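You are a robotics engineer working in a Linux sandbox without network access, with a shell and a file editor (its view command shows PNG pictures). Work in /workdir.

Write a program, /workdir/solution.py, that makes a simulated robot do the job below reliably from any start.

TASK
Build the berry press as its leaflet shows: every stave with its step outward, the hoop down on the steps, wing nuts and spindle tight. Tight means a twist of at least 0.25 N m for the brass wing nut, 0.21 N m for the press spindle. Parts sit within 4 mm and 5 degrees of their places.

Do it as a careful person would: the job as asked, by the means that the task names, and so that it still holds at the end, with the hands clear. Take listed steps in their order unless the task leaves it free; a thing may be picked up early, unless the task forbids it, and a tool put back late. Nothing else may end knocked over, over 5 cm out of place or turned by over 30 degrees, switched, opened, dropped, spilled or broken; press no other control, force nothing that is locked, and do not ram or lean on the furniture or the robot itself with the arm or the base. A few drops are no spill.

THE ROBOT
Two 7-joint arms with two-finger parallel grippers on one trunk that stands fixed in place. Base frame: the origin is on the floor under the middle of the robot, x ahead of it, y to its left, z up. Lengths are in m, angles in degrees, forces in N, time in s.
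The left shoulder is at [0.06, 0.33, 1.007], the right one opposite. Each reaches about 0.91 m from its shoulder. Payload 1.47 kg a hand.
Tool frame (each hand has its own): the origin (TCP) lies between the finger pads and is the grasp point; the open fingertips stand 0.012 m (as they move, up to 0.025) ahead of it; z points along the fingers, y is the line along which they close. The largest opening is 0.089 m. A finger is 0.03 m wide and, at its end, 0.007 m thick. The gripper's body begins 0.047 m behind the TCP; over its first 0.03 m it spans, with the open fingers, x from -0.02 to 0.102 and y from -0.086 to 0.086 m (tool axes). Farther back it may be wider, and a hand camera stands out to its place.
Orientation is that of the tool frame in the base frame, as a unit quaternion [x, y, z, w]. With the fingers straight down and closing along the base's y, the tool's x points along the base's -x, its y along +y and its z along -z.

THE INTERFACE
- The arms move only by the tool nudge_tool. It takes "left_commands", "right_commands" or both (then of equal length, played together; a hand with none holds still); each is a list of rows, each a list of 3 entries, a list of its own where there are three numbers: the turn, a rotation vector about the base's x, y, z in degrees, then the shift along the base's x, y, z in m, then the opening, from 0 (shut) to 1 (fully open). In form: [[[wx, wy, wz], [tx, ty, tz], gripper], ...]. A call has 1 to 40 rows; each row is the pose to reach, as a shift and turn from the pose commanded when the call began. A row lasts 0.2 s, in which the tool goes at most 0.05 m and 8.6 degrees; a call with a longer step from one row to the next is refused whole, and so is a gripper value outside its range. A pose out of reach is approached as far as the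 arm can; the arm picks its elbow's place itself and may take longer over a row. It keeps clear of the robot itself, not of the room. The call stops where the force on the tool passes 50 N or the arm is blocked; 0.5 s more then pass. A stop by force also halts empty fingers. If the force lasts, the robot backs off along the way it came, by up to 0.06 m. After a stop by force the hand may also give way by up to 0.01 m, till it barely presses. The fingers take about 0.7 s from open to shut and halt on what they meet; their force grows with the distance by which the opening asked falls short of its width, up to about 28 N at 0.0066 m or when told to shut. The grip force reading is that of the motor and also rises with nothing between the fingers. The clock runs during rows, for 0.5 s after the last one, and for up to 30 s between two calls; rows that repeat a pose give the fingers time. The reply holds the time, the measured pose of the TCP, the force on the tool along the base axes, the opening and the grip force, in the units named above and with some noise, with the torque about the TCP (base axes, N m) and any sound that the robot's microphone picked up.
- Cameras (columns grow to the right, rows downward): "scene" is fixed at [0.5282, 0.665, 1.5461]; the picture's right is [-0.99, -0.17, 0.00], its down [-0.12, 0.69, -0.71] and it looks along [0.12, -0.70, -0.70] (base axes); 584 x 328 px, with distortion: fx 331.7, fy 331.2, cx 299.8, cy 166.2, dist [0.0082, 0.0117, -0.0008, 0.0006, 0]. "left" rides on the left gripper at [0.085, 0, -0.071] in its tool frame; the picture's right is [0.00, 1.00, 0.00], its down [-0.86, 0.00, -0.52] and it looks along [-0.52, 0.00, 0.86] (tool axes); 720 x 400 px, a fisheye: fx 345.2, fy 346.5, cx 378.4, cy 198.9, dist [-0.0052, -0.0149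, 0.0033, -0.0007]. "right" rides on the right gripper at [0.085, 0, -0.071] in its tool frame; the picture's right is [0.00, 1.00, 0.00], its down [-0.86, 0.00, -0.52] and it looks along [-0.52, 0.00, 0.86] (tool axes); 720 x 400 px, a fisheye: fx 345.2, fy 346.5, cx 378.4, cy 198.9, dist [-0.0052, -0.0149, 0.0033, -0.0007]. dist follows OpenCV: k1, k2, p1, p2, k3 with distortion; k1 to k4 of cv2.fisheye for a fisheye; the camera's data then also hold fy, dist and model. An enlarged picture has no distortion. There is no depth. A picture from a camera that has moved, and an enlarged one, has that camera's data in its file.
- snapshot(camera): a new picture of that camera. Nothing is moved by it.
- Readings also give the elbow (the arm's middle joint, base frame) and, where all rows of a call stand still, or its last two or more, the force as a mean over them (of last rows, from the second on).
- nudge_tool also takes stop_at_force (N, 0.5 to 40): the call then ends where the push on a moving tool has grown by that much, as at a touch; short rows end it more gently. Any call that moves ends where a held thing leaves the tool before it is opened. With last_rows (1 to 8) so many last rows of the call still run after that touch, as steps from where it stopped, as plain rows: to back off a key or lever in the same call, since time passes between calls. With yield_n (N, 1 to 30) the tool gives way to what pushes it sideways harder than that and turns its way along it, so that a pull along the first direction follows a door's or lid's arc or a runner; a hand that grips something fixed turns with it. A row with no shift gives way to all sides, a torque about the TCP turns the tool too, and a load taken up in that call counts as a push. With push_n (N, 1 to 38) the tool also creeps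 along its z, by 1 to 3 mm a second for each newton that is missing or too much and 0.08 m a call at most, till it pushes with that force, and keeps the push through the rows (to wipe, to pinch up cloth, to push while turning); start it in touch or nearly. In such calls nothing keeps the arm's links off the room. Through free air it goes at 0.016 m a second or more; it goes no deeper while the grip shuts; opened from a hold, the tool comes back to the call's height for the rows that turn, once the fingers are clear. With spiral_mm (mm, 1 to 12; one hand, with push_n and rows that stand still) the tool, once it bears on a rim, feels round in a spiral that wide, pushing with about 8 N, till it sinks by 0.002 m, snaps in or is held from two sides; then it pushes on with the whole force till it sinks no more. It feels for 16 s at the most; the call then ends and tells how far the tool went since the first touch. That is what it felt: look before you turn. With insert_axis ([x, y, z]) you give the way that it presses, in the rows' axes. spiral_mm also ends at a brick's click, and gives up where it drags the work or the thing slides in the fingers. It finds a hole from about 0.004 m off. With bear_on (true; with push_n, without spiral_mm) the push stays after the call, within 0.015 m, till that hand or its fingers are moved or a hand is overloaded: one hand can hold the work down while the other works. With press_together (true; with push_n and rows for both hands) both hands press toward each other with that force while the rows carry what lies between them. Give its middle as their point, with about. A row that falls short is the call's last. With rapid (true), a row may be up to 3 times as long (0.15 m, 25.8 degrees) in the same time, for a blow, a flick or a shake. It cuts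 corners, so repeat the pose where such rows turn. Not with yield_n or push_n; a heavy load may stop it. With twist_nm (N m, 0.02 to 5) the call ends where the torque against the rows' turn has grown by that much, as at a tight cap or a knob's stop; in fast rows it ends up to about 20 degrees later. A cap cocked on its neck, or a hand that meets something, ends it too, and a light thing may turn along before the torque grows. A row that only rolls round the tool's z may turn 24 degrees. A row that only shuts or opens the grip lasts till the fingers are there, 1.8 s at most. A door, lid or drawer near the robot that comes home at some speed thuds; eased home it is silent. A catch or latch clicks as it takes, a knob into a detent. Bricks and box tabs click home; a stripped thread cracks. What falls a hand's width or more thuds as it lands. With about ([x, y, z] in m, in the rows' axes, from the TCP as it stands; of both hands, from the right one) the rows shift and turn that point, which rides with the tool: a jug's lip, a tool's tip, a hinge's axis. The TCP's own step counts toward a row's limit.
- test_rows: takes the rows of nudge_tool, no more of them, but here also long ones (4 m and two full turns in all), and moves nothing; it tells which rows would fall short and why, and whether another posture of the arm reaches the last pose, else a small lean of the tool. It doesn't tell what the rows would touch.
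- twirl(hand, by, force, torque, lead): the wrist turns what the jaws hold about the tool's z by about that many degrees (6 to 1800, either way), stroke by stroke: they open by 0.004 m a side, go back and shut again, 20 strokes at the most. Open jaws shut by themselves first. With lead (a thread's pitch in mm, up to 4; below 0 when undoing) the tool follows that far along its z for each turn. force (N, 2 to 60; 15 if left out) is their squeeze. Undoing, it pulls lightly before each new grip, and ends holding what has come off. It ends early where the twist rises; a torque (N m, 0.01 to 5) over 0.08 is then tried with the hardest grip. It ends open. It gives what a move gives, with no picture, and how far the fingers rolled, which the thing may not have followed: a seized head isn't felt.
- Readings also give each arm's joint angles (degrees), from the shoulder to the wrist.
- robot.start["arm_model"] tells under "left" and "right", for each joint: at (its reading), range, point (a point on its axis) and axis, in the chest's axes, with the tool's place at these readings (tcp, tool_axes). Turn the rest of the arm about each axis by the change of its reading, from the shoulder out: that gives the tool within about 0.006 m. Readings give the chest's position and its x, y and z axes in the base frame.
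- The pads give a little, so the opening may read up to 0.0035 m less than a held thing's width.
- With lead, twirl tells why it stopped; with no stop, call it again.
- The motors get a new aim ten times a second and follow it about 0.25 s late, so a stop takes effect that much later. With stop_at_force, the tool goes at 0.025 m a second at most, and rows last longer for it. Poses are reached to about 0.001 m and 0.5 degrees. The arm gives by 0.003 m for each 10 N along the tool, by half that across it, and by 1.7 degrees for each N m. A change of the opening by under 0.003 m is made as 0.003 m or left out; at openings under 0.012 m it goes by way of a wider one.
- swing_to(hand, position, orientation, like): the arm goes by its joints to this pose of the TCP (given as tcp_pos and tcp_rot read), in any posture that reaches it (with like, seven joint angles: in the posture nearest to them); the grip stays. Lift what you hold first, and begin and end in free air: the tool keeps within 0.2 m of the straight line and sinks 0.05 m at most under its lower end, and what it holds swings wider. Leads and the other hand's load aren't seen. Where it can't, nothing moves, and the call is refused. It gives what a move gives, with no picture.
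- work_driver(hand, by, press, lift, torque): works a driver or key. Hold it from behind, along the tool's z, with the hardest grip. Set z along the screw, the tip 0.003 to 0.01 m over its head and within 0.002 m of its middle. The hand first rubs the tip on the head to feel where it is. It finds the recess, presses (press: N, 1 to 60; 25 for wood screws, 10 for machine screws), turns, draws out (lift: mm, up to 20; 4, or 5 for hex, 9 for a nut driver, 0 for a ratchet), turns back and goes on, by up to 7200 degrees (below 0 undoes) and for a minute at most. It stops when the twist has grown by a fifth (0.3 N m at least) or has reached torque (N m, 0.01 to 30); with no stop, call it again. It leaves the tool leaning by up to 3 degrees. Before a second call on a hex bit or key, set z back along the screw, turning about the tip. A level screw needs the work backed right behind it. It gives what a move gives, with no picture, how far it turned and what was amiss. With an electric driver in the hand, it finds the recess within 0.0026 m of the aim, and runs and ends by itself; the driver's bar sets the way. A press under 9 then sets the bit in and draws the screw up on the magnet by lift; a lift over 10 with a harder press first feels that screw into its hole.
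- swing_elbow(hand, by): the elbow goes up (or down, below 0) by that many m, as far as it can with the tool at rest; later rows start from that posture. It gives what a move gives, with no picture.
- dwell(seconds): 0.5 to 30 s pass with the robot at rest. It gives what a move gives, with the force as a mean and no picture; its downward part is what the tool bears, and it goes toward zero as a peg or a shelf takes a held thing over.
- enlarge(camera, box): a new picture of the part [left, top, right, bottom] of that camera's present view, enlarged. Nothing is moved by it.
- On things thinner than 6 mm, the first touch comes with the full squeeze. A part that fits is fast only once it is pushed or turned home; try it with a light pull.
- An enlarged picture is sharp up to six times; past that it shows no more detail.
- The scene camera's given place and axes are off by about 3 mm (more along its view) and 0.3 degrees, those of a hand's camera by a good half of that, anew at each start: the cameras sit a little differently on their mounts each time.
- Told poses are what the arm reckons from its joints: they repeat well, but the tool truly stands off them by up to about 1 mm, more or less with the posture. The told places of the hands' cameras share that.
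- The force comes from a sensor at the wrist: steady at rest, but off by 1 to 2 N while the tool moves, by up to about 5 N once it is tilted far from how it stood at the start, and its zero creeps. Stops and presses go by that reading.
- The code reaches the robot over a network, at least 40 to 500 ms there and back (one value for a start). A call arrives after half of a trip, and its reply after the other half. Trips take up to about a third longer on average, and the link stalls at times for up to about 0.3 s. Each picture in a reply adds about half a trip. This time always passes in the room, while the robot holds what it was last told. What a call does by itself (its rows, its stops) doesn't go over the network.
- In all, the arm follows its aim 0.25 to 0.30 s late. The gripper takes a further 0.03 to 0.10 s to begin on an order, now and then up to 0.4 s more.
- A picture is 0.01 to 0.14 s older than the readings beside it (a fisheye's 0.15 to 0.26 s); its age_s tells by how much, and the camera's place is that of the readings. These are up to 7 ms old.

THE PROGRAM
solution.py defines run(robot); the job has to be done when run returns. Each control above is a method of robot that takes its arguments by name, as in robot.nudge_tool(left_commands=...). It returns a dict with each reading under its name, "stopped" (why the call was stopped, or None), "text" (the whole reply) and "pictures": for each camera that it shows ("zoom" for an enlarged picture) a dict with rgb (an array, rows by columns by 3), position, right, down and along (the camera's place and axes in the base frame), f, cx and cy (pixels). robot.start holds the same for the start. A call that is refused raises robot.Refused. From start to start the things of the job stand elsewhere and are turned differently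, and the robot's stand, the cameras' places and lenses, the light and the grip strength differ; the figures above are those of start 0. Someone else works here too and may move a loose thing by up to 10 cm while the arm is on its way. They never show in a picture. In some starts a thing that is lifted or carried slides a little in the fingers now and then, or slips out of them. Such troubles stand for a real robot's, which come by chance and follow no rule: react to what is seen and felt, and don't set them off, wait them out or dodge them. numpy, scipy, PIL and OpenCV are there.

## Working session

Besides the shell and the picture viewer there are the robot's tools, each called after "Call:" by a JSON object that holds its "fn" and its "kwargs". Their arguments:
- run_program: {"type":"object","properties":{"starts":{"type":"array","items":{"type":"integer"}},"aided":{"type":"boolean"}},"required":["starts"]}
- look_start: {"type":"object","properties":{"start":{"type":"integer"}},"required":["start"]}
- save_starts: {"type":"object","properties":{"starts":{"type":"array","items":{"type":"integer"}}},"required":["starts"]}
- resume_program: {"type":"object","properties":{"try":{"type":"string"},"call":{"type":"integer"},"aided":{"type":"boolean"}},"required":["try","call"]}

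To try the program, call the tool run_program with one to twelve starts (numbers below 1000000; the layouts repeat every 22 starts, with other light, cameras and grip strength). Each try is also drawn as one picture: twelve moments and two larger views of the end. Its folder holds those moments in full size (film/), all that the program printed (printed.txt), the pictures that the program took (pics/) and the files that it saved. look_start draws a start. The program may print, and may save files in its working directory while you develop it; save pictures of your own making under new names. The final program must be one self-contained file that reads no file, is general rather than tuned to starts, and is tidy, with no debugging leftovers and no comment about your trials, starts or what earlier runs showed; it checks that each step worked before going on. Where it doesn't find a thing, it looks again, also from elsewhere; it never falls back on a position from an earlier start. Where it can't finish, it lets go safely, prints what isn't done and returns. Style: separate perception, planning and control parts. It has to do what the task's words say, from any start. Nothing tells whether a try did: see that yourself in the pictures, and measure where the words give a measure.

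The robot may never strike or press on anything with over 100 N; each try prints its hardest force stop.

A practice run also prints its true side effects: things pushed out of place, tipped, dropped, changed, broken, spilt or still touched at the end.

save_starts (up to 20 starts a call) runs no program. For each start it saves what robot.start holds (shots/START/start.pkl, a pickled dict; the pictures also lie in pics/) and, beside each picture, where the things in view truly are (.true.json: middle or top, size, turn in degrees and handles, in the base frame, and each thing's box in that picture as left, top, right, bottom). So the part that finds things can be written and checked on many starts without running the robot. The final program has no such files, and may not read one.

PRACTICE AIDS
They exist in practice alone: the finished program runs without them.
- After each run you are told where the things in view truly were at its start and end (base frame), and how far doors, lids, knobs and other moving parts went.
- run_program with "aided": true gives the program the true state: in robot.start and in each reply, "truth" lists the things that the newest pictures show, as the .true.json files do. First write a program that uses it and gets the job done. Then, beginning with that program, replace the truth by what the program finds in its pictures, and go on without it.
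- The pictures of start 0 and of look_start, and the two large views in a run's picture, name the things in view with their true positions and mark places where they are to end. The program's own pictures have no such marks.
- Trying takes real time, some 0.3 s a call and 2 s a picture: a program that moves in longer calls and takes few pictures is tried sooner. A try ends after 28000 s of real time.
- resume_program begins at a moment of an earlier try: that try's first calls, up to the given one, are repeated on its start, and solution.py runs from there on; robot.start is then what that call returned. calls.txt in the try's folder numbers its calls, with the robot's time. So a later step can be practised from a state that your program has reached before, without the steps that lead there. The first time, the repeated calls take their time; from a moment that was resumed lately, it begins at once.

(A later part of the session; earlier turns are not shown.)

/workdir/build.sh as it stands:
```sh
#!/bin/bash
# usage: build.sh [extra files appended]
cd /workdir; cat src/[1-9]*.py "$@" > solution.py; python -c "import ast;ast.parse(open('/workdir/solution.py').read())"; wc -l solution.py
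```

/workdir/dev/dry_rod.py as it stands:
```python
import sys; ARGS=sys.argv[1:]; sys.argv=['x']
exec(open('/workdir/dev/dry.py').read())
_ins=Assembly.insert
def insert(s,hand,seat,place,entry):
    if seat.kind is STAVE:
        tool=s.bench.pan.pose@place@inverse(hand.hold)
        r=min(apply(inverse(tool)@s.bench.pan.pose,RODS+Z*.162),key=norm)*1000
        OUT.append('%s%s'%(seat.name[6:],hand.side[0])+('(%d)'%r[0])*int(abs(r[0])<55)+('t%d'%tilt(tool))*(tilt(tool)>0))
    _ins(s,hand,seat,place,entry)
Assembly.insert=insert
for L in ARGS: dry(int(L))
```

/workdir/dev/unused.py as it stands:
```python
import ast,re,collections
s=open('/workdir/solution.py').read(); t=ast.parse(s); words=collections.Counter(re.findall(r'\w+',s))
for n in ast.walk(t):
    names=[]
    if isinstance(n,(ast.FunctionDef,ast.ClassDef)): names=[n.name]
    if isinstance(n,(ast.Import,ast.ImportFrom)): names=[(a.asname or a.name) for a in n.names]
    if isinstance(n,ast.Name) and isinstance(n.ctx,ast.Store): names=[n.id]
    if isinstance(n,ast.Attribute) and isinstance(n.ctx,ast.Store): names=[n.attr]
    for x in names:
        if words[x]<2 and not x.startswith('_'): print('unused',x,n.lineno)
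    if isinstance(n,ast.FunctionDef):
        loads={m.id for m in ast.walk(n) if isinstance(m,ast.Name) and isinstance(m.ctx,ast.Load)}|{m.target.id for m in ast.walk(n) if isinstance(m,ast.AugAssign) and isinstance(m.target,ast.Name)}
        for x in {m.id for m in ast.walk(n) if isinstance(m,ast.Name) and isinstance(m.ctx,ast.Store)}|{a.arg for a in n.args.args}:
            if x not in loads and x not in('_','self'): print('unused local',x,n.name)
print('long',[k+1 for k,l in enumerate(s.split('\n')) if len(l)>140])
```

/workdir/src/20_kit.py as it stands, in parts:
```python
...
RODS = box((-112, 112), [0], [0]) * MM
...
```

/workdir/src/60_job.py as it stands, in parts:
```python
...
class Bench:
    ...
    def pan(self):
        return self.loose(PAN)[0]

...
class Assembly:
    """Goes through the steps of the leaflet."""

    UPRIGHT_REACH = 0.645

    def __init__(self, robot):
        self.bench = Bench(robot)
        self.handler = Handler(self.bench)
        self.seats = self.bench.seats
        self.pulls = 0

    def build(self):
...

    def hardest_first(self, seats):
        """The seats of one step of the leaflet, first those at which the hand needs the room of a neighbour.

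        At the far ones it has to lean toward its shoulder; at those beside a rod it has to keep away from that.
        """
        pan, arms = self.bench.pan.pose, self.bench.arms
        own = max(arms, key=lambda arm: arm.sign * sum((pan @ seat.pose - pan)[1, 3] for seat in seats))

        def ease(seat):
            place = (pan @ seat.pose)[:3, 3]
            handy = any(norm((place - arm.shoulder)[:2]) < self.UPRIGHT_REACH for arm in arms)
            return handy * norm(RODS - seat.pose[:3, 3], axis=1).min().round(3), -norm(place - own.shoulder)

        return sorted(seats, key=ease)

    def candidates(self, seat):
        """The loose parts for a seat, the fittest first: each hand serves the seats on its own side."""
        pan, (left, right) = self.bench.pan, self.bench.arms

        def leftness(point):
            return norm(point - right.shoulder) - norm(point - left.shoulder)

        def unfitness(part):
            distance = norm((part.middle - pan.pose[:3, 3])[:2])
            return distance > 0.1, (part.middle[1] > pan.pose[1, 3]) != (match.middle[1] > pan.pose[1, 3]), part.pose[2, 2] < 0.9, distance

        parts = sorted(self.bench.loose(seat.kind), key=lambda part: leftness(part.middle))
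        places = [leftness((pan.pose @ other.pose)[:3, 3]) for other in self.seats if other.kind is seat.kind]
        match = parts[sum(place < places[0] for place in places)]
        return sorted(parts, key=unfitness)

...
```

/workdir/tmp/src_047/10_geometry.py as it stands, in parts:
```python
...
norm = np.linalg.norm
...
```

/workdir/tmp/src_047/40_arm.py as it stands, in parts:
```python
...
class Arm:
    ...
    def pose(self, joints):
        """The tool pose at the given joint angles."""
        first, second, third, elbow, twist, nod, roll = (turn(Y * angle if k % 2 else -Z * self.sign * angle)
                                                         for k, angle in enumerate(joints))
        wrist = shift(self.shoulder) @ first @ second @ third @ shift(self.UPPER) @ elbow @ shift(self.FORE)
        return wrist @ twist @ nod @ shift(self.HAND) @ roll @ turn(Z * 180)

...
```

```bash
cd /workdir && cat src/20_kit.py
```

```text
# ======================================================================================================================
# The kit and the gripper (the shapes are given in millimetres)
# ======================================================================================================================

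Grip = collections.namedtuple("Grip", "point line width cost")


class Kind:
    """A kind of part.

    `paint` pairs colours with points inside the part that show them. `rests` are the pitch and roll of the other ways
    in which it can lie. It looks the same every `period` degrees about its z axis (0: it is round). Each of its `grips`
    is the point between the pads, the line along which they close, the part's width there, and a cost.
    The `frail` grips will do to move it about the table, but not to fit it.
    """

    def __init__(self, name, shape, paint, period=360, rests=(), grips=(), frail=(), flips=False):
        self.name, self.shape, self.period = name, shape, period
        self.paint = [(colour, np.asarray(points, float) * MM) for colour, points in paint]
        self.rests = [self.resting(turn(X * pitch) @ turn(Z * roll)) for pitch, roll in [(0, 0), *rests]]
        self.twins = [turn(Z * angle) for angle in range(0, 360, period or 30)]
        if flips:
            self.twins += [shift(2 * shape.middle) @ turn(X * 180) @ twin for twin in self.twins]
        self.grips = [Grip(np.asarray(point, float) * MM, line, width * MM, cost) for point, line, width, cost in [*grips, *frail]]
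        self.firm_grips = self.grips[:len(grips)]

    def paint_at(self, pose):
        """The paint as it shows from above: a wooden part that lies on its back hides its fittings."""
        hidden = pose[2, 2] < -0.5 and any(colour == "wood" for colour, _ in self.paint)
        return [("wood" if hidden else colour, points) for colour, points in self.paint]

    def resting(self, turned):
        """The pose on the table, with the middle over the base's origin, of a part that is turned this way."""
        middle = apply(turned, self.shape.middle)
        return shift([-middle[0], -middle[1], TABLE - apply(turned, self.shape.corners)[:, 2].min()]) @ turned


def dotted(start, end, count=6):
    return np.linspace(start, end, count)


def pan_kind():
    """Origin on the table under its middle; the rods stand on the x axis, the spout points along -y."""
    corner = 1 / np.cos(np.radians(15))
    dish = [cylinder(99, 0, 12), *wall(58.3 * corner, 80.6 * corner, 12, 37.7, 12), *wall(96, 100, 12, 29.3, 15, 90)]
    lugs = [box((side * 94, side * 125.6), (-13.5, 13.5), (6, 27.9)) for side in (-1, 1)]
    rods = [cylinder(4, 27.9, 147) + X * side * 112 for side in (-1, 1)]
    threads = [lathe((3.7, 147), (3.7, 169.8), (2.8, 171)) + X * side * 112 for side in (-1, 1)]
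    spout = np.vstack([box((-21, 21), [-92], (6, 28)), box((-11, 11), [-119], (6, 17))])
    wedge = np.array([[63.3, -2.7, 37.7], [77.7, -6.5, 37.7], [77.7, 6.5, 37.7], [63.3, 2.7, 37.7]])
    marks = [circle(radius * corner, 37.7, 12) for radius in (58.3, 80.6)] + [circle(radius, 29.3, 30, 90) for radius in (94.8, 99.2)]
    marks += [apply(turn(Z * angle), wedge) for angle in range(0, 360, 30)]
    shape = Shape([*lugs, *threads], [(mark, Z) for mark in marks], [*dish, spout, *rods], spacing=4)
    return Kind("pan", shape, [("red", circle(90, 25, 12)), ("red", box((-5, 0, 5), (-109, -113), [15]))],
                grips=[(bearing(angle) * 69.4 + Z * 34, bearing(angle), 22.5, 0) for angle in range(15, 360, 30)])


def stave_kind():
    """Origin in the middle of its foot; the step faces +y."""
    lower = np.vstack([box((-11, 11), (-5.7, 5.7), [0]), box((-12.5, 12.5), (-7, 7), (3, 83))])
    upper = np.vstack([box((-12.5, 12.5), (-7, 1), (83, 93)), box((-12.5, 12.5), (-7, -3.5), [105])])
    grips = [(Z * height, line, width, cost + extra) for height, cost in ((71, 0), (52, 1), (30, 4), (8, 5))
             for line, width, extra in ((Y, 14, 0), (X, 25, 2))]
    return Kind("stave", Shape([lower, upper]), [("wood", dotted([0, 0, 35], [0, -4, 98]))],
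                rests=[(90, roll) for roll in (0, 180, 90, -90)], grips=[*grips, ([0, -3, 95], X, 25, 7)])


def rack_kind():
    return Kind("rack", Shape([box((-55, 55), (-70, 70), (0, 23.5))], spacing=4), [("wood", box((-48, 0, 48), (-62, 0, 62), [21]))], 180)


def hoop_kind():
    marks = [(circle(radius, z, 96), facing) for radius in (72, 74.5) for z, facing in ((16, Z), (0, -Z))]
    shape = Shape([], marks, wall(72.5, 75, 0.2, 15.8, 24, 7.5), spacing=5)
    return Kind("hoop", shape, [("steel", circle(73.2, 15.5, 24))], 0, grips=[([73.2, 0, 12], X, 3, 0)])


def plate_kind():
    shape = Shape([cylinder(56.8, 0, 14), cylinder(22, 14, 18), cylinder(12, 18, 51.7)])
    return Kind("plate", shape, [("red", dotted(Z * 18, Z * 50)), ("wood", circle(42, 13, 10))], 0, [(140, 0)],
                [(Z * 34, Y, 24, 0), (Z * 46, Y, 24, 0.8)], frail=[([0, 45, 7], Z, 14, 8)])


def tube_kind():
    shape = Shape([cylinder(8.85, 0, 101)], [(circle(5.6, 101, 24), Z), (circle(5.6, 0, 24), -Z)])
    grips = [(Z * height, Y, 18, cost) for height, cost in ((72, 0), (88, 0.8), (50, 3))]
    return Kind("tube", shape, [("black", dotted(Z * 18, Z * 88, 8))], 0, [(90, 0)], grips, flips=True)


def board_kind():
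    """The board with the pegs on which the tubes stand."""
    bodies = [box((-145, 145), (-28, 28), (0, 10)), cylinder(16, 10, 48) + X * 110.5]
    shape = Shape(bodies, [(circle(7.7, 48, 16) + X * 110.5, Z)], [cylinder(3.5, 10, 34) + X * x for x in (-14.7, 40.2)], spacing=4)
    return Kind("board", shape, [("pale", box((-135, -70, 0, 70, 135), (-19, 19), [9]))])


def beam_kind():
    """Origin in the middle of its underside, its length along x."""
    marks = [(circle(8.7, 28, 24), Z), *((circle(4.65, 22, 16) + X * side * 112, Z) for side in (-1, 1))]
    shape = Shape([box((-127.8, 127.8), (-16, 16), (0, 22)), cylinder(14.8, 22, 28)], marks, spacing=4)
    paint = [("wood", box((-122, -90, -50, 50, 90, 122), (-7, 7), [18])), ("brass", circle(12, 27, 8))]
    grips = [(Z * 13, Y, 32, 0), ([40, 0, 13], Y, 32, 8), (Z * 18.5, Y, 32, 8)]
    return Kind("beam", shape, paint, 180, [(90, 0), (177, 90)], grips, frail=[(Z * 14, Z, 28, 2), (Z * 5, Y, 32, 8)])


def nut_kind():
    """Origin in the middle of its seat, the wings along x."""
    wing = [(8, 3), (19, 8), (22.7, 16), (21.2, 23), (15.2, 23), (8, 13)]
    wings = [[(side * x, y, z) for x, z in wing for y in (-2, 2)] for side in (-1, 1)]
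    shape = Shape([cylinder(9.9, 0, 13), *wings], [(circle(4.15, 13, 16), Z), (circle(4.15, 0, 16), -Z)], spacing=1.5)
    paint = [("brass", [*circle(7, 8, 6), *box((-14, 14), [0], [12]), *box((-18, 18), [0], [18])])]
    grips = [(Z * 8.5, bearing(90 + skew), 20, abs(skew) / 15) for skew in (0, -12, 12, -24, 24)]
    frail = [(Z * 16, X, 45.7, 3), *((Z * 16, bearing(skew), 44.6, 5) for skew in (-19.5, 19.5))]
    frail += [([16, 0, 19], Y, 4, 6), ([27, 0, 16], Y, 4, 6)]
    return Kind("wing nut", shape, paint, 180, [(90, 19.5), (90, -19.5), (128, 0)], grips, frail)


def spindle_kind():
    """Origin under its head, the shaft down the z axis, the tommy bar along x."""
    tommy = cylinder(5, -29, 29)[:, ::-1] + Z * 18
    pin = lathe((5.8, -30), (5.8, -80), (3.8, -83))
    shape = Shape([cylinder(11.8, 0, 25.5), tommy, cylinder(6.7, -30, 0), pin], spacing=2)
    paint = [("red", box((-6, 6), [0], (5, 12, 20))), ("steel", [*dotted(Z * -35, Z * -76), *box((-25, -18, 18, 25), [0], [18])])]
    grips = [(Z * 16, Y, 23.6, 0), *((Z * -22, bearing(skew), 13.6, 0) for skew in (0, -12, 12, -24, 24)), (Z * -48, X, 11.6, 3)]
    grips += [(bearing(angle) * 12.5 + Z * 12.7, Z, 25.5, 7) for angle in range(45, 136, 15)]
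    return Kind("spindle", shape, paint, 180, [*((85.5, roll) for roll in (0, -8, 8, -16, 16)), (180, 0)], grips)


PAN, STAVE, RACK, HOOP, PLATE = pan_kind(), stave_kind(), rack_kind(), hoop_kind(), plate_kind()
TUBE, BOARD, BEAM, NUT, SPINDLE = tube_kind(), board_kind(), beam_kind(), nut_kind(), spindle_kind()
PARTS_LIST = {PAN: 1, STAVE: 12, HOOP: 1, PLATE: 1, TUBE: 2, BEAM: 1, NUT: 2, SPINDLE: 1}
SMALL_PARTS = PARTS_LIST.keys() - {PAN}
BOARD_TOP, RACK_TOP, PAN_TOP, BASKET_TOP, BEAM_TOP = np.array([10, 23.5, 37.7, 121.5, 151]) * MM
RODS = box((-112, 112), [0], [0]) * MM
POCKET_RADIUS = 69.3 * MM
RACK_SLOTS = box((-28, 28), (-48, 0, 48), [7.7]) * MM

Seat = collections.namedtuple("Seat", "name kind pose entry gap", defaults=[0.0])
Thread = collections.namedtuple("Thread", "pitch twist")
THREADS = {NUT: Thread(1.25 * MM, 0.25), SPINDLE: Thread(2 * MM, 0.21)}


def leaflet_seats():
    """Where each part goes in the pan's frame, in the leaflet's order.

    A part first meets the press at `entry` above its place, and is let go at `gap` above it.
    """
    pockets = [turn(Z * (15 + 30 * k)) @ shift([0, POCKET_RADIUS, 0.0165]) for k in range(12)]
    return [*(Seat(f"stave {k + 1}", STAVE, pose, 0.0215) for k, pose in enumerate(pockets)),
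            Seat("hoop", HOOP, shift(Z * 0.0995), 0.03, 0.022),
            Seat("plate", PLATE, shift(Z * 0.0165), 0.105, 0.012),
            *(Seat(f"tube {k + 1}", TUBE, shift(rod + Z * 0.028), 0.143, 0.02) for k, rod in enumerate(RODS)),
            Seat("beam", BEAM, shift(Z * 0.129), 0.042),
            *(Seat(f"wing nut {k + 1}", NUT, shift(rod + Z * 0.151), 0.02, 0.008) for k, rod in enumerate(RODS)),
            Seat("spindle", SPINDLE, shift(Z * 0.157), 0.083, 0.048)]


def sits(part, place, leeway=0.0):
    """Whether a part is in its place, or no more than `leeway` above it."""
    local = inverse(place) @ part.pose
    offset = apply(local, part.shape.middle) - part.shape.middle
    upright = abs(local[2, 2]) if part.kind is TUBE else local[2, 2]
    facing = part.kind is not STAVE or local[1, 1] > 0.98
    return norm(offset[:2]) < 4 * MM and -5 * MM < offset[2] < 3.5 * MM + leeway and upright > np.cos(np.radians(5)) and facing


def fingertips_shape():
    """The lines that the open fingers show to their own camera, in the tool frame."""
    lines = [[(16.7, 51.4, 5), (16.7, 51.4, -30)], [(15.2, 46.5, 10.5), (15.2, 50.5, 10.5)],
             [(10, 44.4, 11), (-10, 44.4, 11)], [(-14.3, 44.4, 5), (-14.3, 44.4, -22)]]
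    return Shape([], [(np.array(line) * [1, side, 1], -Z) for line in lines for side in (-1, 1)], [cylinder(1, -99, -98)], spacing=2)


def fingertip(width):
    """How far the fingertips stand ahead of the tool's origin at an opening."""
    return np.sqrt(0.0547 ** 2 - (width / 2 - 0.009) ** 2) - 0.0297


@functools.cache
def gripper_shape(opening):
    """The gripper with its camera in the tool frame, at an opening in whole millimetres."""
    half, tip = opening / 2, fingertip(opening * MM) / MM
    knuckle = min(half + 52, 86)
    finger = [np.vstack([box((-16, 16), (half, half + 7), (tip - 46, tip - 2.5)), box((-13.5, 13.5), (half, half + 7), [tip])]),
              box((-10, 10), (half + 6, half + 12.5), (tip - 46, tip - 11)),
              np.vstack([box((-16, 16), (half, half + 16), (tip - 42, tip - 54)), box((-16, 16), (12, 28), [-47])]),
              np.vstack([box((-10, 10), [half + 16], [tip - 44]), box((-7, 7), [knuckle], (tip - 68, tip - 86)),
                         box((-10, 10), [30], [-75])])]
    sections = [(-45, 19, 46), (-55, 20.5, 53), (-77, 25.5, 53), (-100, 29, 52), (-145, 37, 48)]
    body = np.vstack([*(box((-x * a, x * a), (-y * b, y * b), [z]) for z, x, y in sections for a, b in ((1, 0.75), (0.55, 1))),
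                      box([-57], (-22, 22), (-120, -81))])
    stalk = np.vstack([box((78, 96), (-6, 6), [-92]), box([30], (-6, 6), (-118, -136))])
    camera, flange = box((76, 106), (-14, 14), (-98, -65)), cylinder(44, -280, -145)
    return Shape([part * [1, side, 1] for part in finger for side in (-1, 1)], plain=[body, stalk, camera, flange], spacing=4, pores=5)
```

```bash
cd /workdir && python - <<'E'
p='src/60_job.py'; s=open(p).read()
a=s.index('    def hardest_first'); b=s.index('    def candidates')
s=s[:a]+'''    def hardest_first(self, seats):
        """The seats of one step of the leaflet, first those at which the hand needs the room of a neighbour.

        At the far ones it has to lean toward its shoulder; at those beside a rod it has to keep away from that.
        """
        def ease(seat):
            place = (self.bench.pan.pose @ seat.pose)[:3, 3]
            reach = min(norm((place - arm.shoulder)[:2]) for arm in self.bench.arms)
            handy, clear = reach < self.UPRIGHT_REACH, norm(RODS - seat.pose[:3, 3], axis=1).min() > 0.06
            return handy, handy and clear, -reach

        return sorted(seats, key=ease)

'''+s[b:]
s=s.replace('UPRIGHT_REACH = 0.645','UPRIGHT_REACH = 0.682')
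open(p,'w').write(s)
E
head -30 dev/dry.py
(OMP_NUM_THREADS=1 timeout 560 python dev/dry_rod.py 0 1 2 3 4 5 6 7 8 9 10 > tmp/dr_a.txt 2>&1 &
OMP_NUM_THREADS=1 timeout 560 python dev/dry_rod.py 11 12 13 14 15 16 17 18 19 20 21 > tmp/dr_b.txt 2>&1; wait); cat tmp/dr_a.txt tmp/dr_b.txt | cut -c1-420
```

```text
"""planner-only dry run: python dev/dry.py LAYOUT..."""
import glob,sys,pickle,time,traceback,os
for f in sorted(glob.glob('/workdir/src/[1-9]*.py')): exec(compile(open(f).read(),f,'exec'))
KINDS={k.name:k for k in (PAN,STAVE,RACK,HOOP,PLATE,TUBE,BOARD,BEAM,NUT,SPINDLE)}
def tilt(p): return round(angle_between(p[:3,2],-Z))
OUT=[]
def print(*a): OUT.append('\n  !!'+' '.join(map(str,a))[:90])
def put(h,p,q=None):
    r=h.readings; r[h.side+'_tcp_pos']=p[:3,3]; r[h.side+'_tcp_rot']=Rotation.from_matrix(p[:3,:3]).as_quat(); h.aim=p
    if q is not None: r[h.side+'_joint angles']=q
    if h.load: h.load.pose=p@h.hold
def play(h,poses,**o):
    for p in poses:
        q=h.arm.posture(p,h.reading('joint angles')[6]); put(h,p,q and q.joints)
        if q is None: OUT.append('UNREACH')
    h.readings[h.side+'_opening']=h.width or W[0]
W=[0]; Hand.play=play; Hand.look=lambda *a:None; Hand.swing=lambda h,q:(put(h,h.arm.pose(q),q),OUT.append('swing'))
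_feel=Hand.feel; Hand.feel=lambda h,t,f,beyond=0:_feel(h,t,f)
refit=lambda *a:1; Bench.watch=lambda *a:None; Bench.measure=lambda *a:True
def fit_seated(t,place,*a): t.pose=frame(place[:3,3],t.pose[:3,1],Z); return 1
Hand.screw=lambda *a:True
def locate(b,part,places,e=0):
    place=places[0]
    hand=min((h for h in b.hands if not h.load),key=lambda h:norm(place-h.arm.shoulder)); b.views_over(b.use(hand.arm),[(max(place[0],.46),place[1])])
Bench.locate=locate
_g=Handler.grasp
def grasp(s,part,t):
    W[0]=t.grasp.width; own=hand_points(t.grasp.width,t.grasp.opening); R=s.bench.relief(part)
    if t.cost>4 or part.kind is PAN or s.ferrying: OUT.append('%s:%s%.1f/%d>%d/r%d,%d%s'%('F-'*s.ferrying+part.kind.name[:3],'LR'[t.arm.sign<0],t.cost,tilt(t.start@t.grasp.tool),tilt(t.end@t.grasp.tool),*(R.clearance(apply(p@t.grasp.tool,own)) for p in(t.start,t.end)),'/w%d'%(t.grasp.width*1000)*(t.grasp.width!=part.kind.grips[0][2])))
    return _g(s,part,t)
L0 45s pan(599, -45, -54) rod635 pan:R4.7/15>15/r20,3 3l(-47)t15 4l(43)t7 1l 2l 5l 6r 10r(48)t8 9r(33) 12lt8 11r 8rt8 7r F-win:R9.1/38>38/r12,12/w44 F-win:R10.7/0>67/r12,12/w44 win:R6.2/25>0/r20,5 spi:R5.1/26>52/r8,5/w13
L1 47s pan(602, -46, -52) rod640 pan:R4.7/15>15/r20,3 3l(-47)t15 4l(33) 1l 2l 5lt7 6r 10r(48)t8 9r(43)t8 12l 11r 8rt8 7r F-win:R5.4/7>8/r5,20/w45 F-spi:R9.2/15>16/r12,20/w25 spi:R5.4/18>67/r20,8/w13
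L2 33s pan(599, 39, -55) rod663 pan:R3.5/15>15/r20,20 3lt23 4l(43)t7 1l 2l 6r 5l 10l(48)t8 9r(43)t7 11rt7 12l 8rt8 7r win:R4.1/0>0/r3,5 win:R9.7/23>22/r3,5 spi:R6.0/11>75/r20,8/w13
L3 24s pan(601, 16, -52) rod661 pan:R4.8/30>30/r20,20 3l(-52)t15 4l(43)t7 1l 2l 6r 5l 11r sta:R5.3/0>0/r5,3 10r(28) 9r(33) 12l 8rt7 7r pla:R5.3/23>22/r20,3 win:R4.6/8>7/r5,5 spi:R7.7/3>82/r8,8/w13
L4 27s pan(603, 65, -59) rod670 pan:R3.4/15>15/r20,20 3l(-47)t15 4l(43)t7 1l 2l 6l 5l sta:R4.6/7>7/r8,8/w25 10r(-48)t7 9r(43)t7 11rt7 12l 8rt15 7r pla:R4.1/15>15/r20,3 win:R4.3/7>7/r20,5 spi:R6.2/26>60/r12,5/w13
L5 31s pan(607, 52, -57) rod671 pan:R3.8/15>15/r20,20 3l(-52)t15 4l(43)t7 1l 2l 6r 5l 10l(48)t7 9r(43)t7 11l 12l 8rt7 7r spi:R6.2/11>75/r12,8/w13
L6 28s pan(603, 59, -53) rod679 pan:R4.9/30>30/r20,20 3l(-52)t15 4l(43)t8 1l 2l 6r 5l 10l(48)t7 9r(43)t8 11l 12l 8rt7 7r spi:R5.6/25>68/r20,8/w13
L7 36s pan(606, 58, -64) rod660 pan:R4.9/30>30/r20,8 3l(-52)t15 4l(43)t7 1l 2l 6l 5l 10l(48)t7 9r(43)t7 11l 12l 8rt7 7r pla:R5.3/23>22/r20,3 win:R4.5/15>15/r5,5 spi:R4.4/11>67/r20,8/w13
L8 30s pan(599, 51, -54) rod670 pan:R5.1/30>30/r20,12 3l(-47)t15 4l(43)t7 1l 2l 6l 5l 10l(48)t8 9r(43)t7 11l 12l 8rt8 7r spi:R6.5/23>75/r20,8/w13
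L9 40s pan(646, -45, -62) rod664 pan:R1.6/0>0/r20,20 1lt15 2l sta:L4.3/8>7/r5,5 3l(33)t7 4l(43)t8 5l 6r sta:R5.1/22>22/r5,8 12rt22 11r sta:R5.4/0>0/r5,3 10r(28) 9r(43)t8 8rt15 7l win:R5.3/15>15/r5,5 F-spi:R12.7/45>45/r5,20/w25 spi:R5.8/18>67/r20,8/w13
L10 30s pan(599, -66, -62) rod613 pan:R1.5/0>0/r20,20 3l(-47)t15 4l(33) 1l 2l 5l 6r 10r(48)t7 9r(43)t7 12lt7 11r 8rt7 7r win:R6.8/37>37/r8,5 spi:R6.2/11>75/r8,8/w13
L11 33s pan(605, 40, -65) rod650 pan:R5.3/23>23/r20,12 3l(-52)t15 4l(43)t7 1l 2l 6l 5l 11l sta:L5.2/8>8/r5,5 10l(33)t8 9r(43)t7 12l 8rt7 7r F-spi:R11.0/29>45/r12,20/w25 spi:R5.7/18>67/r20,8/w13
L12 28s pan(603, 41, -55) rod668 pan:R4.9/30>30/r20,20 3l(-52)t15 4l(43)t7 1l 2l 6r 5l 11l sta:R5.4/0>0/r5,3 10r(28) 9r(33) 12l 8rt7 7r win:R4.0/7>7/r5,5 spi:R5.9/26>60/r20,5/w13
L13 27s pan(598, 66, -53) rod678 pan:R4.8/30>30/r20,20 3l(-47)t15 4l(43)t7 1l 2l 6r 5l 10l(48)t7 9r(43)t7 11rt7 12l 8rt7 7r spi:R7.4/50>38/r5,8/w13
L14 28s pan(599, 7, -49) rod662 pan:R2.4/15>15/r20,20 3l(-47)t15 4l(33) 1l 2l 6r 5l 11r sta:R5.4/0>0/r5,3 10r(28) 9r(43)t7 12l 8rt7 7r pla:R5.3/23>22/r20,3 spi:R6.0/26>60/r20,5/w13
L15 54s pan(604, -57, -49) rod644 pan:R3.2/7>7/r20,12 3l(-47)t15 4l(43)t8 1l 2l 5l 6r 10r(48)t8 9r(43)t8 12lt8 11r 8rt8 7r spi:R6.0/26>60/r20,5/w13
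L16 45s pan(602, -75, -45) rod644 pan:R2.2/15>15/r20,20 3lt22 4r(43)t8 1l 2l 5r 6r 10r(-52)t15 9r(33) 12lt7 11r 8rt15 7l win:R6.4/30>30/r20,5 F-win:R7.4/15>15/r8,12/w44 spi:R5.8/11>75/r20,8/w13
L17 31s pan(602, 56, -55) rod674 pan:R4.9/30>30/r20,20 3l(-52)t15 4l(43)t8 1l 2l 6l 5l 10l(48)t8 9r(43)t8 11l 12l 8rt8 7r hoo:L5.1/30>30/r20,3 spi:R6.0/26>60/r20,5/w13
L18 32s pan(602, 58, -54) rod675 pan:R5.0/30>30/r20,20 3l(-52)t15 4l(43)t7 1l 2l 6r 5l 10l(48)t8 9r(43)t8 11l 12l 8rt8 7r win:L4.3/15>15/r3,5 spi:R4.8/26>68/r20,8/w13
L19 28s pan(603, -53, -50) rod642 pan:R3.4/15>15/r20,8 3l(-47)t15 4l(43)t7 1l 2l 5l 6r 10r(48)t8 9r(43)t7 12lt8 11r 8rt8 7r pla:R5.3/22>22/r20,3 win:R4.6/15>15/r12,5 spi:R6.4/12>75/r20,8/w13
L20 29s pan(605, 33, -63) rod650 pan:R5.5/30>30/r20,5 3l(-52)t15 4l(43)t8 1l 2l 6r 5l 11l sta:R5.1/8>7/r5,5 10r(33)t7 9r(43)t8 12l 8rt8 7r pla:R4.9/15>15/r20,3 spi:R6.0/10>75/r20,8/w13
L21 27s pan(603, -51, -67) rod612 pan:R2.4/15>15/r20,20 3l(-52)t15 4l(43)t8 1l 2l 5l 6r 10r(48)t8 9r(43)t8 12lt8 11r 8rt8 7r pla:R4.1/15>15/r20,3 win:R6.0/30>30/r3,5 spi:R6.7/13>75/r12,8/w13
```

```bash
cd /workdir && ./build.sh && python dev/unused.py; cp solution.py tmp/solution_052.py; mkdir -p tmp/src_052 && cp src/* tmp/src_052/
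```

```text
2435 solution.py
long []
```

Call:
{"fn": "run_program", "kwargs": {"starts": [550,552,554,556,559,561,564,566,571]}}

```text
start 550: the program ran to its end; ended at 1286 s after 580 calls; force stops 0; side effects: none; picture: runs/052_start550/film.png
truly, at the start (base frame, m): berry press pan middle [0.757, -0.015, 0.825], turned -93.0 degrees; oak stave middle [0.563, 0.325, 0.8], turned 1.0 degrees; oak stave middle [0.563, 0.277, 0.8], turned 1.0 degrees; oak stave middle [0.564, 0.229, 0.8], turned 1.0 degrees; oak stave middle [0.619, 0.326, 0.8], turned 1.0 degrees; oak stave middle [0.619, 0.278, 0.8], turned 1.0 degrees; oak stave middle [0.62, 0.23, 0.8], turned 1.0 degrees; oak stave middle [0.536, -0.177, 0.8], turned -180.0 degrees; oak stave middle [0.536, -0.225, 0.8], turned -180.0 degrees; oak stave middle [0.536, -0.273, 0.8], turned -180.0 degrees; oak stave middle [0.592, -0.177, 0.8], turned -180.0 degrees; oak stave middle [0.592, -0.225, 0.8], turned -180.0 degrees; oak stave middle [0.592, -0.273, 0.8], turned -180.0 degrees; steel hoop middle [0.772, 0.246, 0.748], turned -24.0 degrees; round pressing plate middle [0.739, -0.238, 0.766], turned -9.0 degrees; oak cross beam middle [0.566, 0.034, 0.754], turned -73.0 degrees
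truly, at the end (base frame, m): berry press pan middle [0.595, -0.05, 0.825], turned -58.0 degrees; oak stave middle [0.669, -0.024, 0.809], turned -72.0 degrees; oak stave middle [0.618, 0.022, 0.809], turned -13.0 degrees; oak stave middle [0.552, 0.002, 0.809], turned 47.0 degrees; oak stave middle [0.535, -0.029, 0.808], turned 78.0 degrees; oak stave middle [0.649, 0.006, 0.809], turned -42.0 degrees; oak stave middle [0.583, 0.021, 0.809], turned 17.0 degrees; oak stave middle [0.654, -0.091, 0.808], turned -133.0 degrees; oak stave middle [0.671, -0.06, 0.808], turned -103.0 degrees; oak stave middle [0.556, -0.095, 0.808], turned 137.0 degrees; oak stave middle [0.537, -0.065, 0.808], turned 107.0 degrees; oak stave middle [0.624, -0.11, 0.808], turned -163.0 degrees; oak stave middle [0.588, -0.112, 0.808], turned 167.0 degrees; steel hoop middle [0.603, -0.047, 0.847], turned -73.0 degrees; round pressing plate middle [0.603, -0.045, 0.782], turned 28.0 degrees; oak cross beam middle [0.603, -0.045, 0.884], turned -58.0 degrees
Setback: the fingers did not get round the wing nut.
Setback: the wing nut needs another grasp.
The berry press is built.

start 552: the program ran to its end; ended at 1322 s after 582 calls; force stops 0; side effects: none; picture: runs/052_start552/film.png
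truly, at the start (base frame, m): berry press pan middle [0.736, 0.065, 0.825], turned -89.0 degrees; oak stave middle [0.591, 0.374, 0.8], turned -11.0 degrees; oak stave middle [0.581, 0.327, 0.8], turned -11.0 degrees; oak stave middle [0.572, 0.28, 0.8], turned -11.0 degrees; oak stave middle [0.646, 0.363, 0.8], turned -11.0 degrees; oak stave middle [0.636, 0.316, 0.8], turned -11.0 degrees; oak stave middle [0.627, 0.269, 0.8], turned -11.0 degrees; oak stave middle [0.562, -0.137, 0.8], turned -180.0 degrees; oak stave middle [0.562, -0.185, 0.8], turned -180.0 degrees; oak stave middle [0.562, -0.233, 0.8], turned -180.0 degrees; oak stave middle [0.618, -0.137, 0.8], turned -180.0 degrees; oak stave middle [0.618, -0.185, 0.8], turned -180.0 degrees; oak stave middle [0.618, -0.233, 0.8], turned -180.0 degrees; steel hoop middle [0.784, 0.323, 0.748], turned 77.0 degrees; round pressing plate middle [0.768, -0.144, 0.766], turned -93.0 degrees; oak cross beam middle [0.557, 0.086, 0.754], turned -76.0 degrees
truly, at the end (base frame, m): berry press pan middle [0.597, 0.037, 0.825], turned -59.0 degrees; oak stave middle [0.672, 0.062, 0.808], turned -74.0 degrees; oak stave middle [0.622, 0.11, 0.808], turned -13.0 degrees; oak stave middle [0.555, 0.09, 0.808], turned 46.0 degrees; oak stave middle [0.538, 0.059, 0.808], turned 76.0 degrees; oak stave middle [0.653, 0.092, 0.808], turned -44.0 degrees; oak stave middle [0.586, 0.108, 0.808], turned 16.0 degrees; oak stave middle [0.673, 0.026, 0.808], turned -104.0 degrees; oak stave middle [0.625, -0.024, 0.808], turned -164.0 degrees; oak stave middle [0.558, -0.008, 0.808], turned 136.0 degrees; oak stave middle [0.539, 0.023, 0.808], turned 106.0 degrees; oak stave middle [0.656, -0.005, 0.808],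 turned -134.0 degrees; oak stave middle [0.589, -0.025, 0.808], turned 166.0 degrees; steel hoop middle [0.605, 0.042, 0.847], turned 72.0 degrees; round pressing plate middle [0.606, 0.043, 0.782], turned -62.0 degrees; oak cross beam middle [0.606, 0.042, 0.884], turned -59.0 degrees
Setback: the fingers did not get round the plate.
The berry press is built.

start 554: the program ran to its end; ended at 1251 s after 528 calls; force stops 0; side effects: none; picture: runs/052_start554/film.png
truly, at the start (base frame, m): berry press pan middle [0.709, 0.093, 0.825], turned -90.0 degrees; oak stave middle [0.588, 0.417, 0.8], turned -11.0 degrees; oak stave middle [0.579, 0.369, 0.8], turned -11.0 degrees; oak stave middle [0.57, 0.322, 0.8], turned -11.0 degrees; oak stave middle [0.643, 0.406, 0.8], turned -11.0 degrees; oak stave middle [0.634, 0.359, 0.8], turned -11.0 degrees; oak stave middle [0.625, 0.312, 0.8], turned -11.0 degrees; oak stave middle [0.586, -0.082, 0.8], turned 178.0 degrees; oak stave middle [0.585, -0.13, 0.8], turned 178.0 degrees; oak stave middle [0.583, -0.178, 0.8], turned 178.0 degrees; oak stave middle [0.642, -0.084, 0.8], turned 178.0 degrees; oak stave middle [0.641, -0.132, 0.8], turned 178.0 degrees; oak stave middle [0.639, -0.18, 0.8], turned 178.0 degrees; steel hoop middle [0.781, 0.331, 0.748], turned -105.0 degrees; round pressing plate middle [0.788, -0.137, 0.766], turned 91.0 degrees; oak cross beam middle [0.545, 0.117, 0.754], turned -95.0 degrees
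truly, at the end (base frame, m): berry press pan middle [0.599, 0.063, 0.825], turned -63.0 degrees; oak stave middle [0.675, 0.081, 0.808], turned -78.0 degrees; oak stave middle [0.629, 0.133, 0.808], turned -18.0 degrees; oak stave middle [0.561, 0.118, 0.808], turned 42.0 degrees; oak stave middle [0.542, 0.088, 0.808], turned 72.0 degrees; oak stave middle [0.659, 0.113, 0.808], turned -48.0 degrees; oak stave middle [0.593, 0.135, 0.808], turned 12.0 degrees; oak stave middle [0.54, 0.053, 0.808], turned 102.0 degrees; oak stave middle [0.622, -0.001, 0.808], turned -168.0 degrees; oak stave middle [0.586, 0.001, 0.808], turned 162.0 degrees; oak stave middle [0.654, 0.016, 0.808], turned -138.0 degrees; oak stave middle [0.674, 0.046, 0.808], turned -108.0 degrees; oak stave middle [0.556, 0.021, 0.808], turned 132.0 degrees; steel hoop middle [0.608, 0.067, 0.847], turned -161.0 degrees; round pressing plate middle [0.608, 0.068, 0.782], turned 147.0 degrees; oak cross beam middle [0.608, 0.067, 0.884], turned -63.0 degrees
The berry press is built.

start 556: the program ran to its end; ended at 1323 s after 563 calls; force stops 0; side effects: none; picture: runs/052_start556/film.png
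truly, at the start (base frame, m): berry press pan middle [0.73, 0.1, 0.825], turned -90.0 degrees; oak stave middle [0.572, 0.427, 0.8], turned -3.0 degrees; oak stave middle [0.569, 0.379, 0.8], turned -3.0 degrees; oak stave middle [0.567, 0.331, 0.8], turned -3.0 degrees; oak stave middle [0.628, 0.424, 0.8], turned -3.0 degrees; oak stave middle [0.625, 0.376, 0.8], turned -3.0 degrees; oak stave middle [0.623, 0.328, 0.8], turned -3.0 degrees; oak stave middle [0.56, -0.079, 0.8], turned 178.0 degrees; oak stave middle [0.559, -0.127, 0.8], turned 178.0 degrees; oak stave middle [0.557, -0.175, 0.8], turned 178.0 degrees; oak stave middle [0.616, -0.081, 0.8], turned 178.0 degrees; oak stave middle [0.615, -0.129, 0.8], turned 178.0 degrees; oak stave middle [0.613, -0.177, 0.8], turned 178.0 degrees; steel hoop middle [0.808, 0.349, 0.748], turned 115.0 degrees; round pressing plate middle [0.761, -0.131, 0.766], turned -129.0 degrees; oak cross beam middle [0.572, 0.089, 0.754], turned -94.0 degrees
truly, at the end (base frame, m): berry press pan middle [0.597, 0.057, 0.825], turned -57.0 degrees; oak stave middle [0.671, 0.083, 0.808], turned -72.0 degrees; oak stave middle [0.62, 0.129, 0.808], turned -13.0 degrees; oak stave middle [0.554, 0.109, 0.808], turned 48.0 degrees; oak stave middle [0.537, 0.077, 0.808], turned 78.0 degrees; oak stave middle [0.651, 0.113, 0.808], turned -42.0 degrees; oak stave middle [0.584, 0.128, 0.808], turned 18.0 degrees; oak stave middle [0.656, 0.015, 0.808], turned -132.0 degrees; oak stave middle [0.672, 0.047, 0.808], turned -102.0 degrees; oak stave middle [0.558, 0.011, 0.808], turned 137.0 degrees; oak stave middle [0.539, 0.041, 0.808], turned 108.0 degrees; oak stave middle [0.626, -0.004, 0.808], turned -162.0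 degrees; oak stave middle [0.59, -0.006, 0.808], turned 167.0 degrees; steel hoop middle [0.605, 0.063, 0.847], turned 88.0 degrees; round pressing plate middle [0.605, 0.062, 0.782], turned -35.0 degrees; oak cross beam middle [0.605, 0.061, 0.884], turned -57.0 degrees
Setback: the hoop slipped out of the fingers.
The berry press is built.

start 559: the program ran to its end; ended at 1621 s after 619 calls; force stops 0; side effects: none; picture: runs/052_start559/film.png
truly, at the start (base frame, m): berry press pan middle [0.705, 0.022, 0.825], turned -89.0 degrees; oak stave middle [0.548, 0.296, 0.8], turned -2.0 degrees; oak stave middle [0.546, 0.248, 0.8], turned -2.0 degrees; oak stave middle [0.545, 0.2, 0.8], turned -2.0 degrees; oak stave middle [0.604, 0.294, 0.8], turned -2.0 degrees; oak stave middle [0.602, 0.246, 0.8], turned -2.0 degrees; oak stave middle [0.601, 0.198, 0.8], turned -2.0 degrees; oak stave middle [0.565, -0.188, 0.8], turned -172.0 degrees; oak stave middle [0.572, -0.236, 0.8], turned -172.0 degrees; oak stave middle [0.578, -0.283, 0.8], turned -172.0 degrees; oak stave middle [0.621, -0.18, 0.8], turned -172.0 degrees; oak stave middle [0.627, -0.228, 0.8], turned -172.0 degrees; oak stave middle [0.634, -0.275, 0.8], turned -172.0 degrees; steel hoop middle [0.727, 0.28, 0.748], turned 2.0 degrees; round pressing plate middle [0.772, -0.196, 0.766], turned -92.0 degrees; oak cross beam middle [0.542, 0.018, 0.754], turned -89.0 degrees
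truly, at the end (base frame, m): berry press pan middle [0.598, -0.057, 0.825], turned -47.0 degrees; oak stave middle [0.568, -0.109, 0.808], turned 148.0 degrees; oak stave middle [0.608, 0.019, 0.808], turned -2.0 degrees; oak stave middle [0.546, -0.013, 0.808], turned 57.0 degrees; oak stave middle [0.666, -0.018, 0.808], turned -62.0 degrees; oak stave middle [0.642, 0.008, 0.808], turned -32.0 degrees; oak stave middle [0.573, 0.011, 0.808], turned 28.0 degrees; oak stave middle [0.544, -0.082, 0.808], turned 118.0 degrees; oak stave middle [0.637, -0.112, 0.808], turned -152.0 degrees; oak stave middle [0.602, -0.12, 0.808], turned 177.0 degrees; oak stave middle [0.536, -0.048, 0.808], turned 88.0 degrees; oak stave middle [0.664, -0.088, 0.808], turned -122.0 degrees; oak stave middle [0.674, -0.053, 0.808], turned -92.0 degrees; steel hoop middle [0.604, -0.05, 0.847], turned -17.0 degrees; round pressing plate middle [0.605, -0.05, 0.782], turned -83.0 degrees; oak cross beam middle [0.606, -0.051, 0.884], turned -47.0 degrees
Setback: the plate slipped out of the fingers.
Setback: the spindle slipped out of the fingers.
The berry press is built.

start 561: the program ran to its end; ended at 2138 s after 709 calls; force stops 0; side effects: none; picture: runs/052_start561/film.png
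truly, at the start (base frame, m): berry press pan middle [0.751, 0.102, 0.825], turned -91.0 degrees; oak stave middle [0.561, 0.401, 0.8], turned -12.0 degrees; oak stave middle [0.551, 0.354, 0.8], turned -12.0 degrees; oak stave middle [0.541, 0.307, 0.8], turned -12.0 degrees; oak stave middle [0.616, 0.39, 0.8], turned -12.0 degrees; oak stave middle [0.606, 0.343, 0.8], turned -12.0 degrees; oak stave middle [0.596, 0.296, 0.8], turned -12.0 degrees; oak stave middle [0.549, -0.088, 0.8], turned 173.0 degrees; oak stave middle [0.543, -0.136, 0.8], turned 173.0 degrees; oak stave middle [0.537, -0.183, 0.8], turned 173.0 degrees; oak stave middle [0.604, -0.095, 0.8], turned 173.0 degrees; oak stave middle [0.598, -0.143, 0.8], turned 173.0 degrees; oak stave middle [0.592, -0.19, 0.8], turned 173.0 degrees; steel hoop middle [0.783, 0.356, 0.748], turned 61.0 degrees; round pressing plate middle [0.729, -0.157, 0.766], turned -7.0 degrees; oak cross beam middle [0.568, 0.085, 0.754], turned -85.0 degrees
truly, at the end (base frame, m): berry press pan middle [0.598, 0.04, 0.825], turned -58.0 degrees; oak stave middle [0.673, 0.066, 0.808], turned -73.0 degrees; oak stave middle [0.622, 0.112, 0.808], turned -13.0 degrees; oak stave middle [0.556, 0.092, 0.808], turned 47.0 degrees; oak stave middle [0.539, 0.06, 0.808], turned 77.0 degrees; oak stave middle [0.653, 0.096, 0.808], turned -43.0 degrees; oak stave middle [0.586, 0.111, 0.808], turned 17.0 degrees; oak stave middle [0.674, 0.029, 0.808], turned -103.0 degrees; oak stave middle [0.627, -0.021, 0.808], turned -163.0 degrees; oak stave middle [0.559, -0.006, 0.808], turned 138.0 degrees; oak stave middle [0.541, 0.024, 0.808], turned 107.0 degrees; oak stave middle [0.657, -0.002, 0.808], turned -133.0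 degrees; oak stave middle [0.591, -0.023, 0.808], turned 168.0 degrees; steel hoop middle [0.607, 0.045, 0.847], turned 57.0 degrees; round pressing plate middle [0.607, 0.045, 0.782], turned 34.0 degrees; oak cross beam middle [0.607, 0.044, 0.884], turned -58.0 degrees
Setback: the wing nut slipped out of the fingers.
Stopped, because a step did not come off. Not done: wing nut 2, spindle.

start 564: the program ran to its end; ended at 1215 s after 546 calls; force stops 0; side effects: none; picture: runs/052_start564/film.png
truly, at the start (base frame, m): berry press pan middle [0.73, 0.0, 0.825], turned -90.0 degrees; oak stave middle [0.571, 0.338, 0.8], turned 0.0 degrees; oak stave middle [0.571, 0.29, 0.8], turned 0.0 degrees; oak stave middle [0.57, 0.242, 0.8], turned 0.0 degrees; oak stave middle [0.627, 0.337, 0.8], turned 0.0 degrees; oak stave middle [0.627, 0.289, 0.8], turned 0.0 degrees; oak stave middle [0.626, 0.242, 0.8], turned 0.0 degrees; oak stave middle [0.586, -0.185, 0.8], turned -172.0 degrees; oak stave middle [0.593, -0.232, 0.8], turned -172.0 degrees; oak stave middle [0.599, -0.28, 0.8], turned -172.0 degrees; oak stave middle [0.642, -0.177, 0.8], turned -172.0 degrees; oak stave middle [0.648, -0.225, 0.8], turned -172.0 degrees; oak stave middle [0.655, -0.272, 0.8], turned -172.0 degrees; steel hoop middle [0.787, 0.247, 0.748], turned -154.0 degrees; round pressing plate middle [0.838, -0.252, 0.766], turned 175.0 degrees; oak cross beam middle [0.567, 0.03, 0.754], turned -86.0 degrees
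truly, at the end (base frame, m): berry press pan middle [0.593, 0.003, 0.825], turned -58.0 degrees; oak stave middle [0.668, 0.028, 0.808], turned -73.0 degrees; oak stave middle [0.617, 0.075, 0.808], turned -13.0 degrees; oak stave middle [0.551, 0.055, 0.808], turned 47.0 degrees; oak stave middle [0.534, 0.023, 0.808], turned 77.0 degrees; oak stave middle [0.649, 0.058, 0.808], turned -43.0 degrees; oak stave middle [0.581, 0.074, 0.808], turned 17.0 degrees; oak stave middle [0.669, -0.008, 0.808], turned -103.0 degrees; oak stave middle [0.621, -0.059, 0.808], turned -163.0 degrees; oak stave middle [0.554, -0.043, 0.808], turned 137.0 degrees; oak stave middle [0.535, -0.012, 0.808], turned 107.0 degrees; oak stave middle [0.652, -0.04, 0.808], turned -134.0 degrees; oak stave middle [0.585, -0.06, 0.808], turned 167.0 degrees; steel hoop middle [0.601, 0.007, 0.847], turned -146.0 degrees; round pressing plate middle [0.601, 0.008, 0.782], turned -129.0 degrees; oak cross beam middle [0.602, 0.007, 0.884], turned -58.0 degrees
The berry press is built.

start 566: the program ran to its end; ended at 1506 s after 622 calls; force stops 0; side effects: none; picture: runs/052_start566/film.png
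truly, at the start (base frame, m): berry press pan middle [0.752, -0.051, 0.825], turned 8.0 degrees; oak stave middle [0.562, 0.239, 0.8], turned -5.0 degrees; oak stave middle [0.558, 0.192, 0.8], turned -5.0 degrees; oak stave middle [0.553, 0.144, 0.8], turned -5.0 degrees; oak stave middle [0.618, 0.234, 0.8], turned -5.0 degrees; oak stave middle [0.614, 0.186, 0.8], turned -5.0 degrees; oak stave middle [0.609, 0.139, 0.8], turned -5.0 degrees; oak stave middle [0.558, -0.226, 0.8], turned -174.0 degrees; oak stave middle [0.563, -0.274, 0.8], turned -174.0 degrees; oak stave middle [0.569, -0.321, 0.8], turned -174.0 degrees; oak stave middle [0.613, -0.22, 0.8], turned -174.0 degrees; oak stave middle [0.619, -0.268, 0.8], turned -174.0 degrees; oak stave middle [0.624, -0.315, 0.8], turned -174.0 degrees; steel hoop middle [0.838, 0.233, 0.748], turned 173.0 degrees; round pressing plate middle [0.751, -0.266, 0.766], turned -84.0 degrees; oak cross beam middle [0.544, -0.047, 0.754], turned -91.0 degrees
truly, at the end (base frame, m): berry press pan middle [0.592, -0.087, 0.825], turned -43.0 degrees; oak stave middle [0.567, -0.142, 0.808], turned 152.0 degrees; oak stave middle [0.596, -0.011, 0.808], turned 2.0 degrees; oak stave middle [0.537, -0.048, 0.808], turned 62.0 degrees; oak stave middle [0.657, -0.043, 0.808], turned -58.0 degrees; oak stave middle [0.631, -0.019, 0.808], turned -28.0 degrees; oak stave middle [0.562, -0.022, 0.808], turned 32.0 degrees; oak stave middle [0.54, -0.117, 0.808], turned 122.0 degrees; oak stave middle [0.636, -0.139, 0.808], turned -148.0 degrees; oak stave middle [0.601, -0.15, 0.808], turned -178.0 degrees; oak stave middle [0.53, -0.083, 0.808], turned 92.0 degrees; oak stave middle [0.66, -0.112, 0.808],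 turned -118.0 degrees; oak stave middle [0.668, -0.077, 0.808], turned -88.0 degrees; steel hoop middle [0.598, -0.081, 0.847], turned 161.0 degrees; round pressing plate middle [0.6, -0.08, 0.782], turned -71.0 degrees; oak cross beam middle [0.599, -0.081, 0.884], turned -43.0 degrees
Setback: tube 1 is not seen in its place.
The berry press is built.

start 571: the program ran to its end; ended at 1250 s after 535 calls; force stops 0; side effects: none; picture: runs/052_start571/film.png
truly, at the start (base frame, m): berry press pan middle [0.78, 0.0, 0.825], turned -91.0 degrees; oak stave middle [0.547, 0.271, 0.8], turned 2.0 degrees; oak stave middle [0.548, 0.223, 0.8], turned 2.0 degrees; oak stave middle [0.549, 0.175, 0.8], turned 2.0 degrees; oak stave middle [0.603, 0.272, 0.8], turned 2.0 degrees; oak stave middle [0.604, 0.224, 0.8], turned 2.0 degrees; oak stave middle [0.605, 0.176, 0.8], turned 2.0 degrees; oak stave middle [0.539, -0.193, 0.8], turned -176.0 degrees; oak stave middle [0.543, -0.241, 0.8], turned -176.0 degrees; oak stave middle [0.546, -0.289, 0.8], turned -176.0 degrees; oak stave middle [0.595, -0.189, 0.8], turned -176.0 degrees; oak stave middle [0.599, -0.237, 0.8], turned -176.0 degrees; oak stave middle [0.602, -0.285, 0.8], turned -176.0 degrees; steel hoop middle [0.742, 0.267, 0.748], turned 106.0 degrees; round pressing plate middle [0.798, -0.227, 0.766], turned 148.0 degrees; oak cross beam middle [0.562, -0.018, 0.754], turned -107.0 degrees
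truly, at the end (base frame, m): berry press pan middle [0.593, -0.062, 0.825], turned -66.0 degrees; oak stave middle [0.671, -0.048, 0.808], turned -82.0 degrees; oak stave middle [0.627, 0.006, 0.808], turned -21.0 degrees; oak stave middle [0.559, -0.004, 0.808], turned 39.0 degrees; oak stave middle [0.538, -0.033, 0.808], turned 68.0 degrees; oak stave middle [0.656, -0.015, 0.808], turned -52.0 degrees; oak stave middle [0.592, 0.01, 0.808], turned 9.0 degrees; oak stave middle [0.645, -0.113, 0.808], turned -141.0 degrees; oak stave middle [0.666, -0.084, 0.808], turned -111.0 degrees; oak stave middle [0.548, -0.102, 0.808], turned 129.0 degrees; oak stave middle [0.534, -0.069, 0.808], turned 99.0 degrees; oak stave middle [0.612, -0.127, 0.808], turned -171.0 degrees; oak stave middle [0.577, -0.123, 0.808], turned 159.0 degrees; steel hoop middle [0.602, -0.058, 0.847], turned 99.0 degrees; round pressing plate middle [0.603, -0.059, 0.782], turned 159.0 degrees; oak cross beam middle [0.602, -0.058, 0.884], turned -66.0 degrees
The berry press is built.
```

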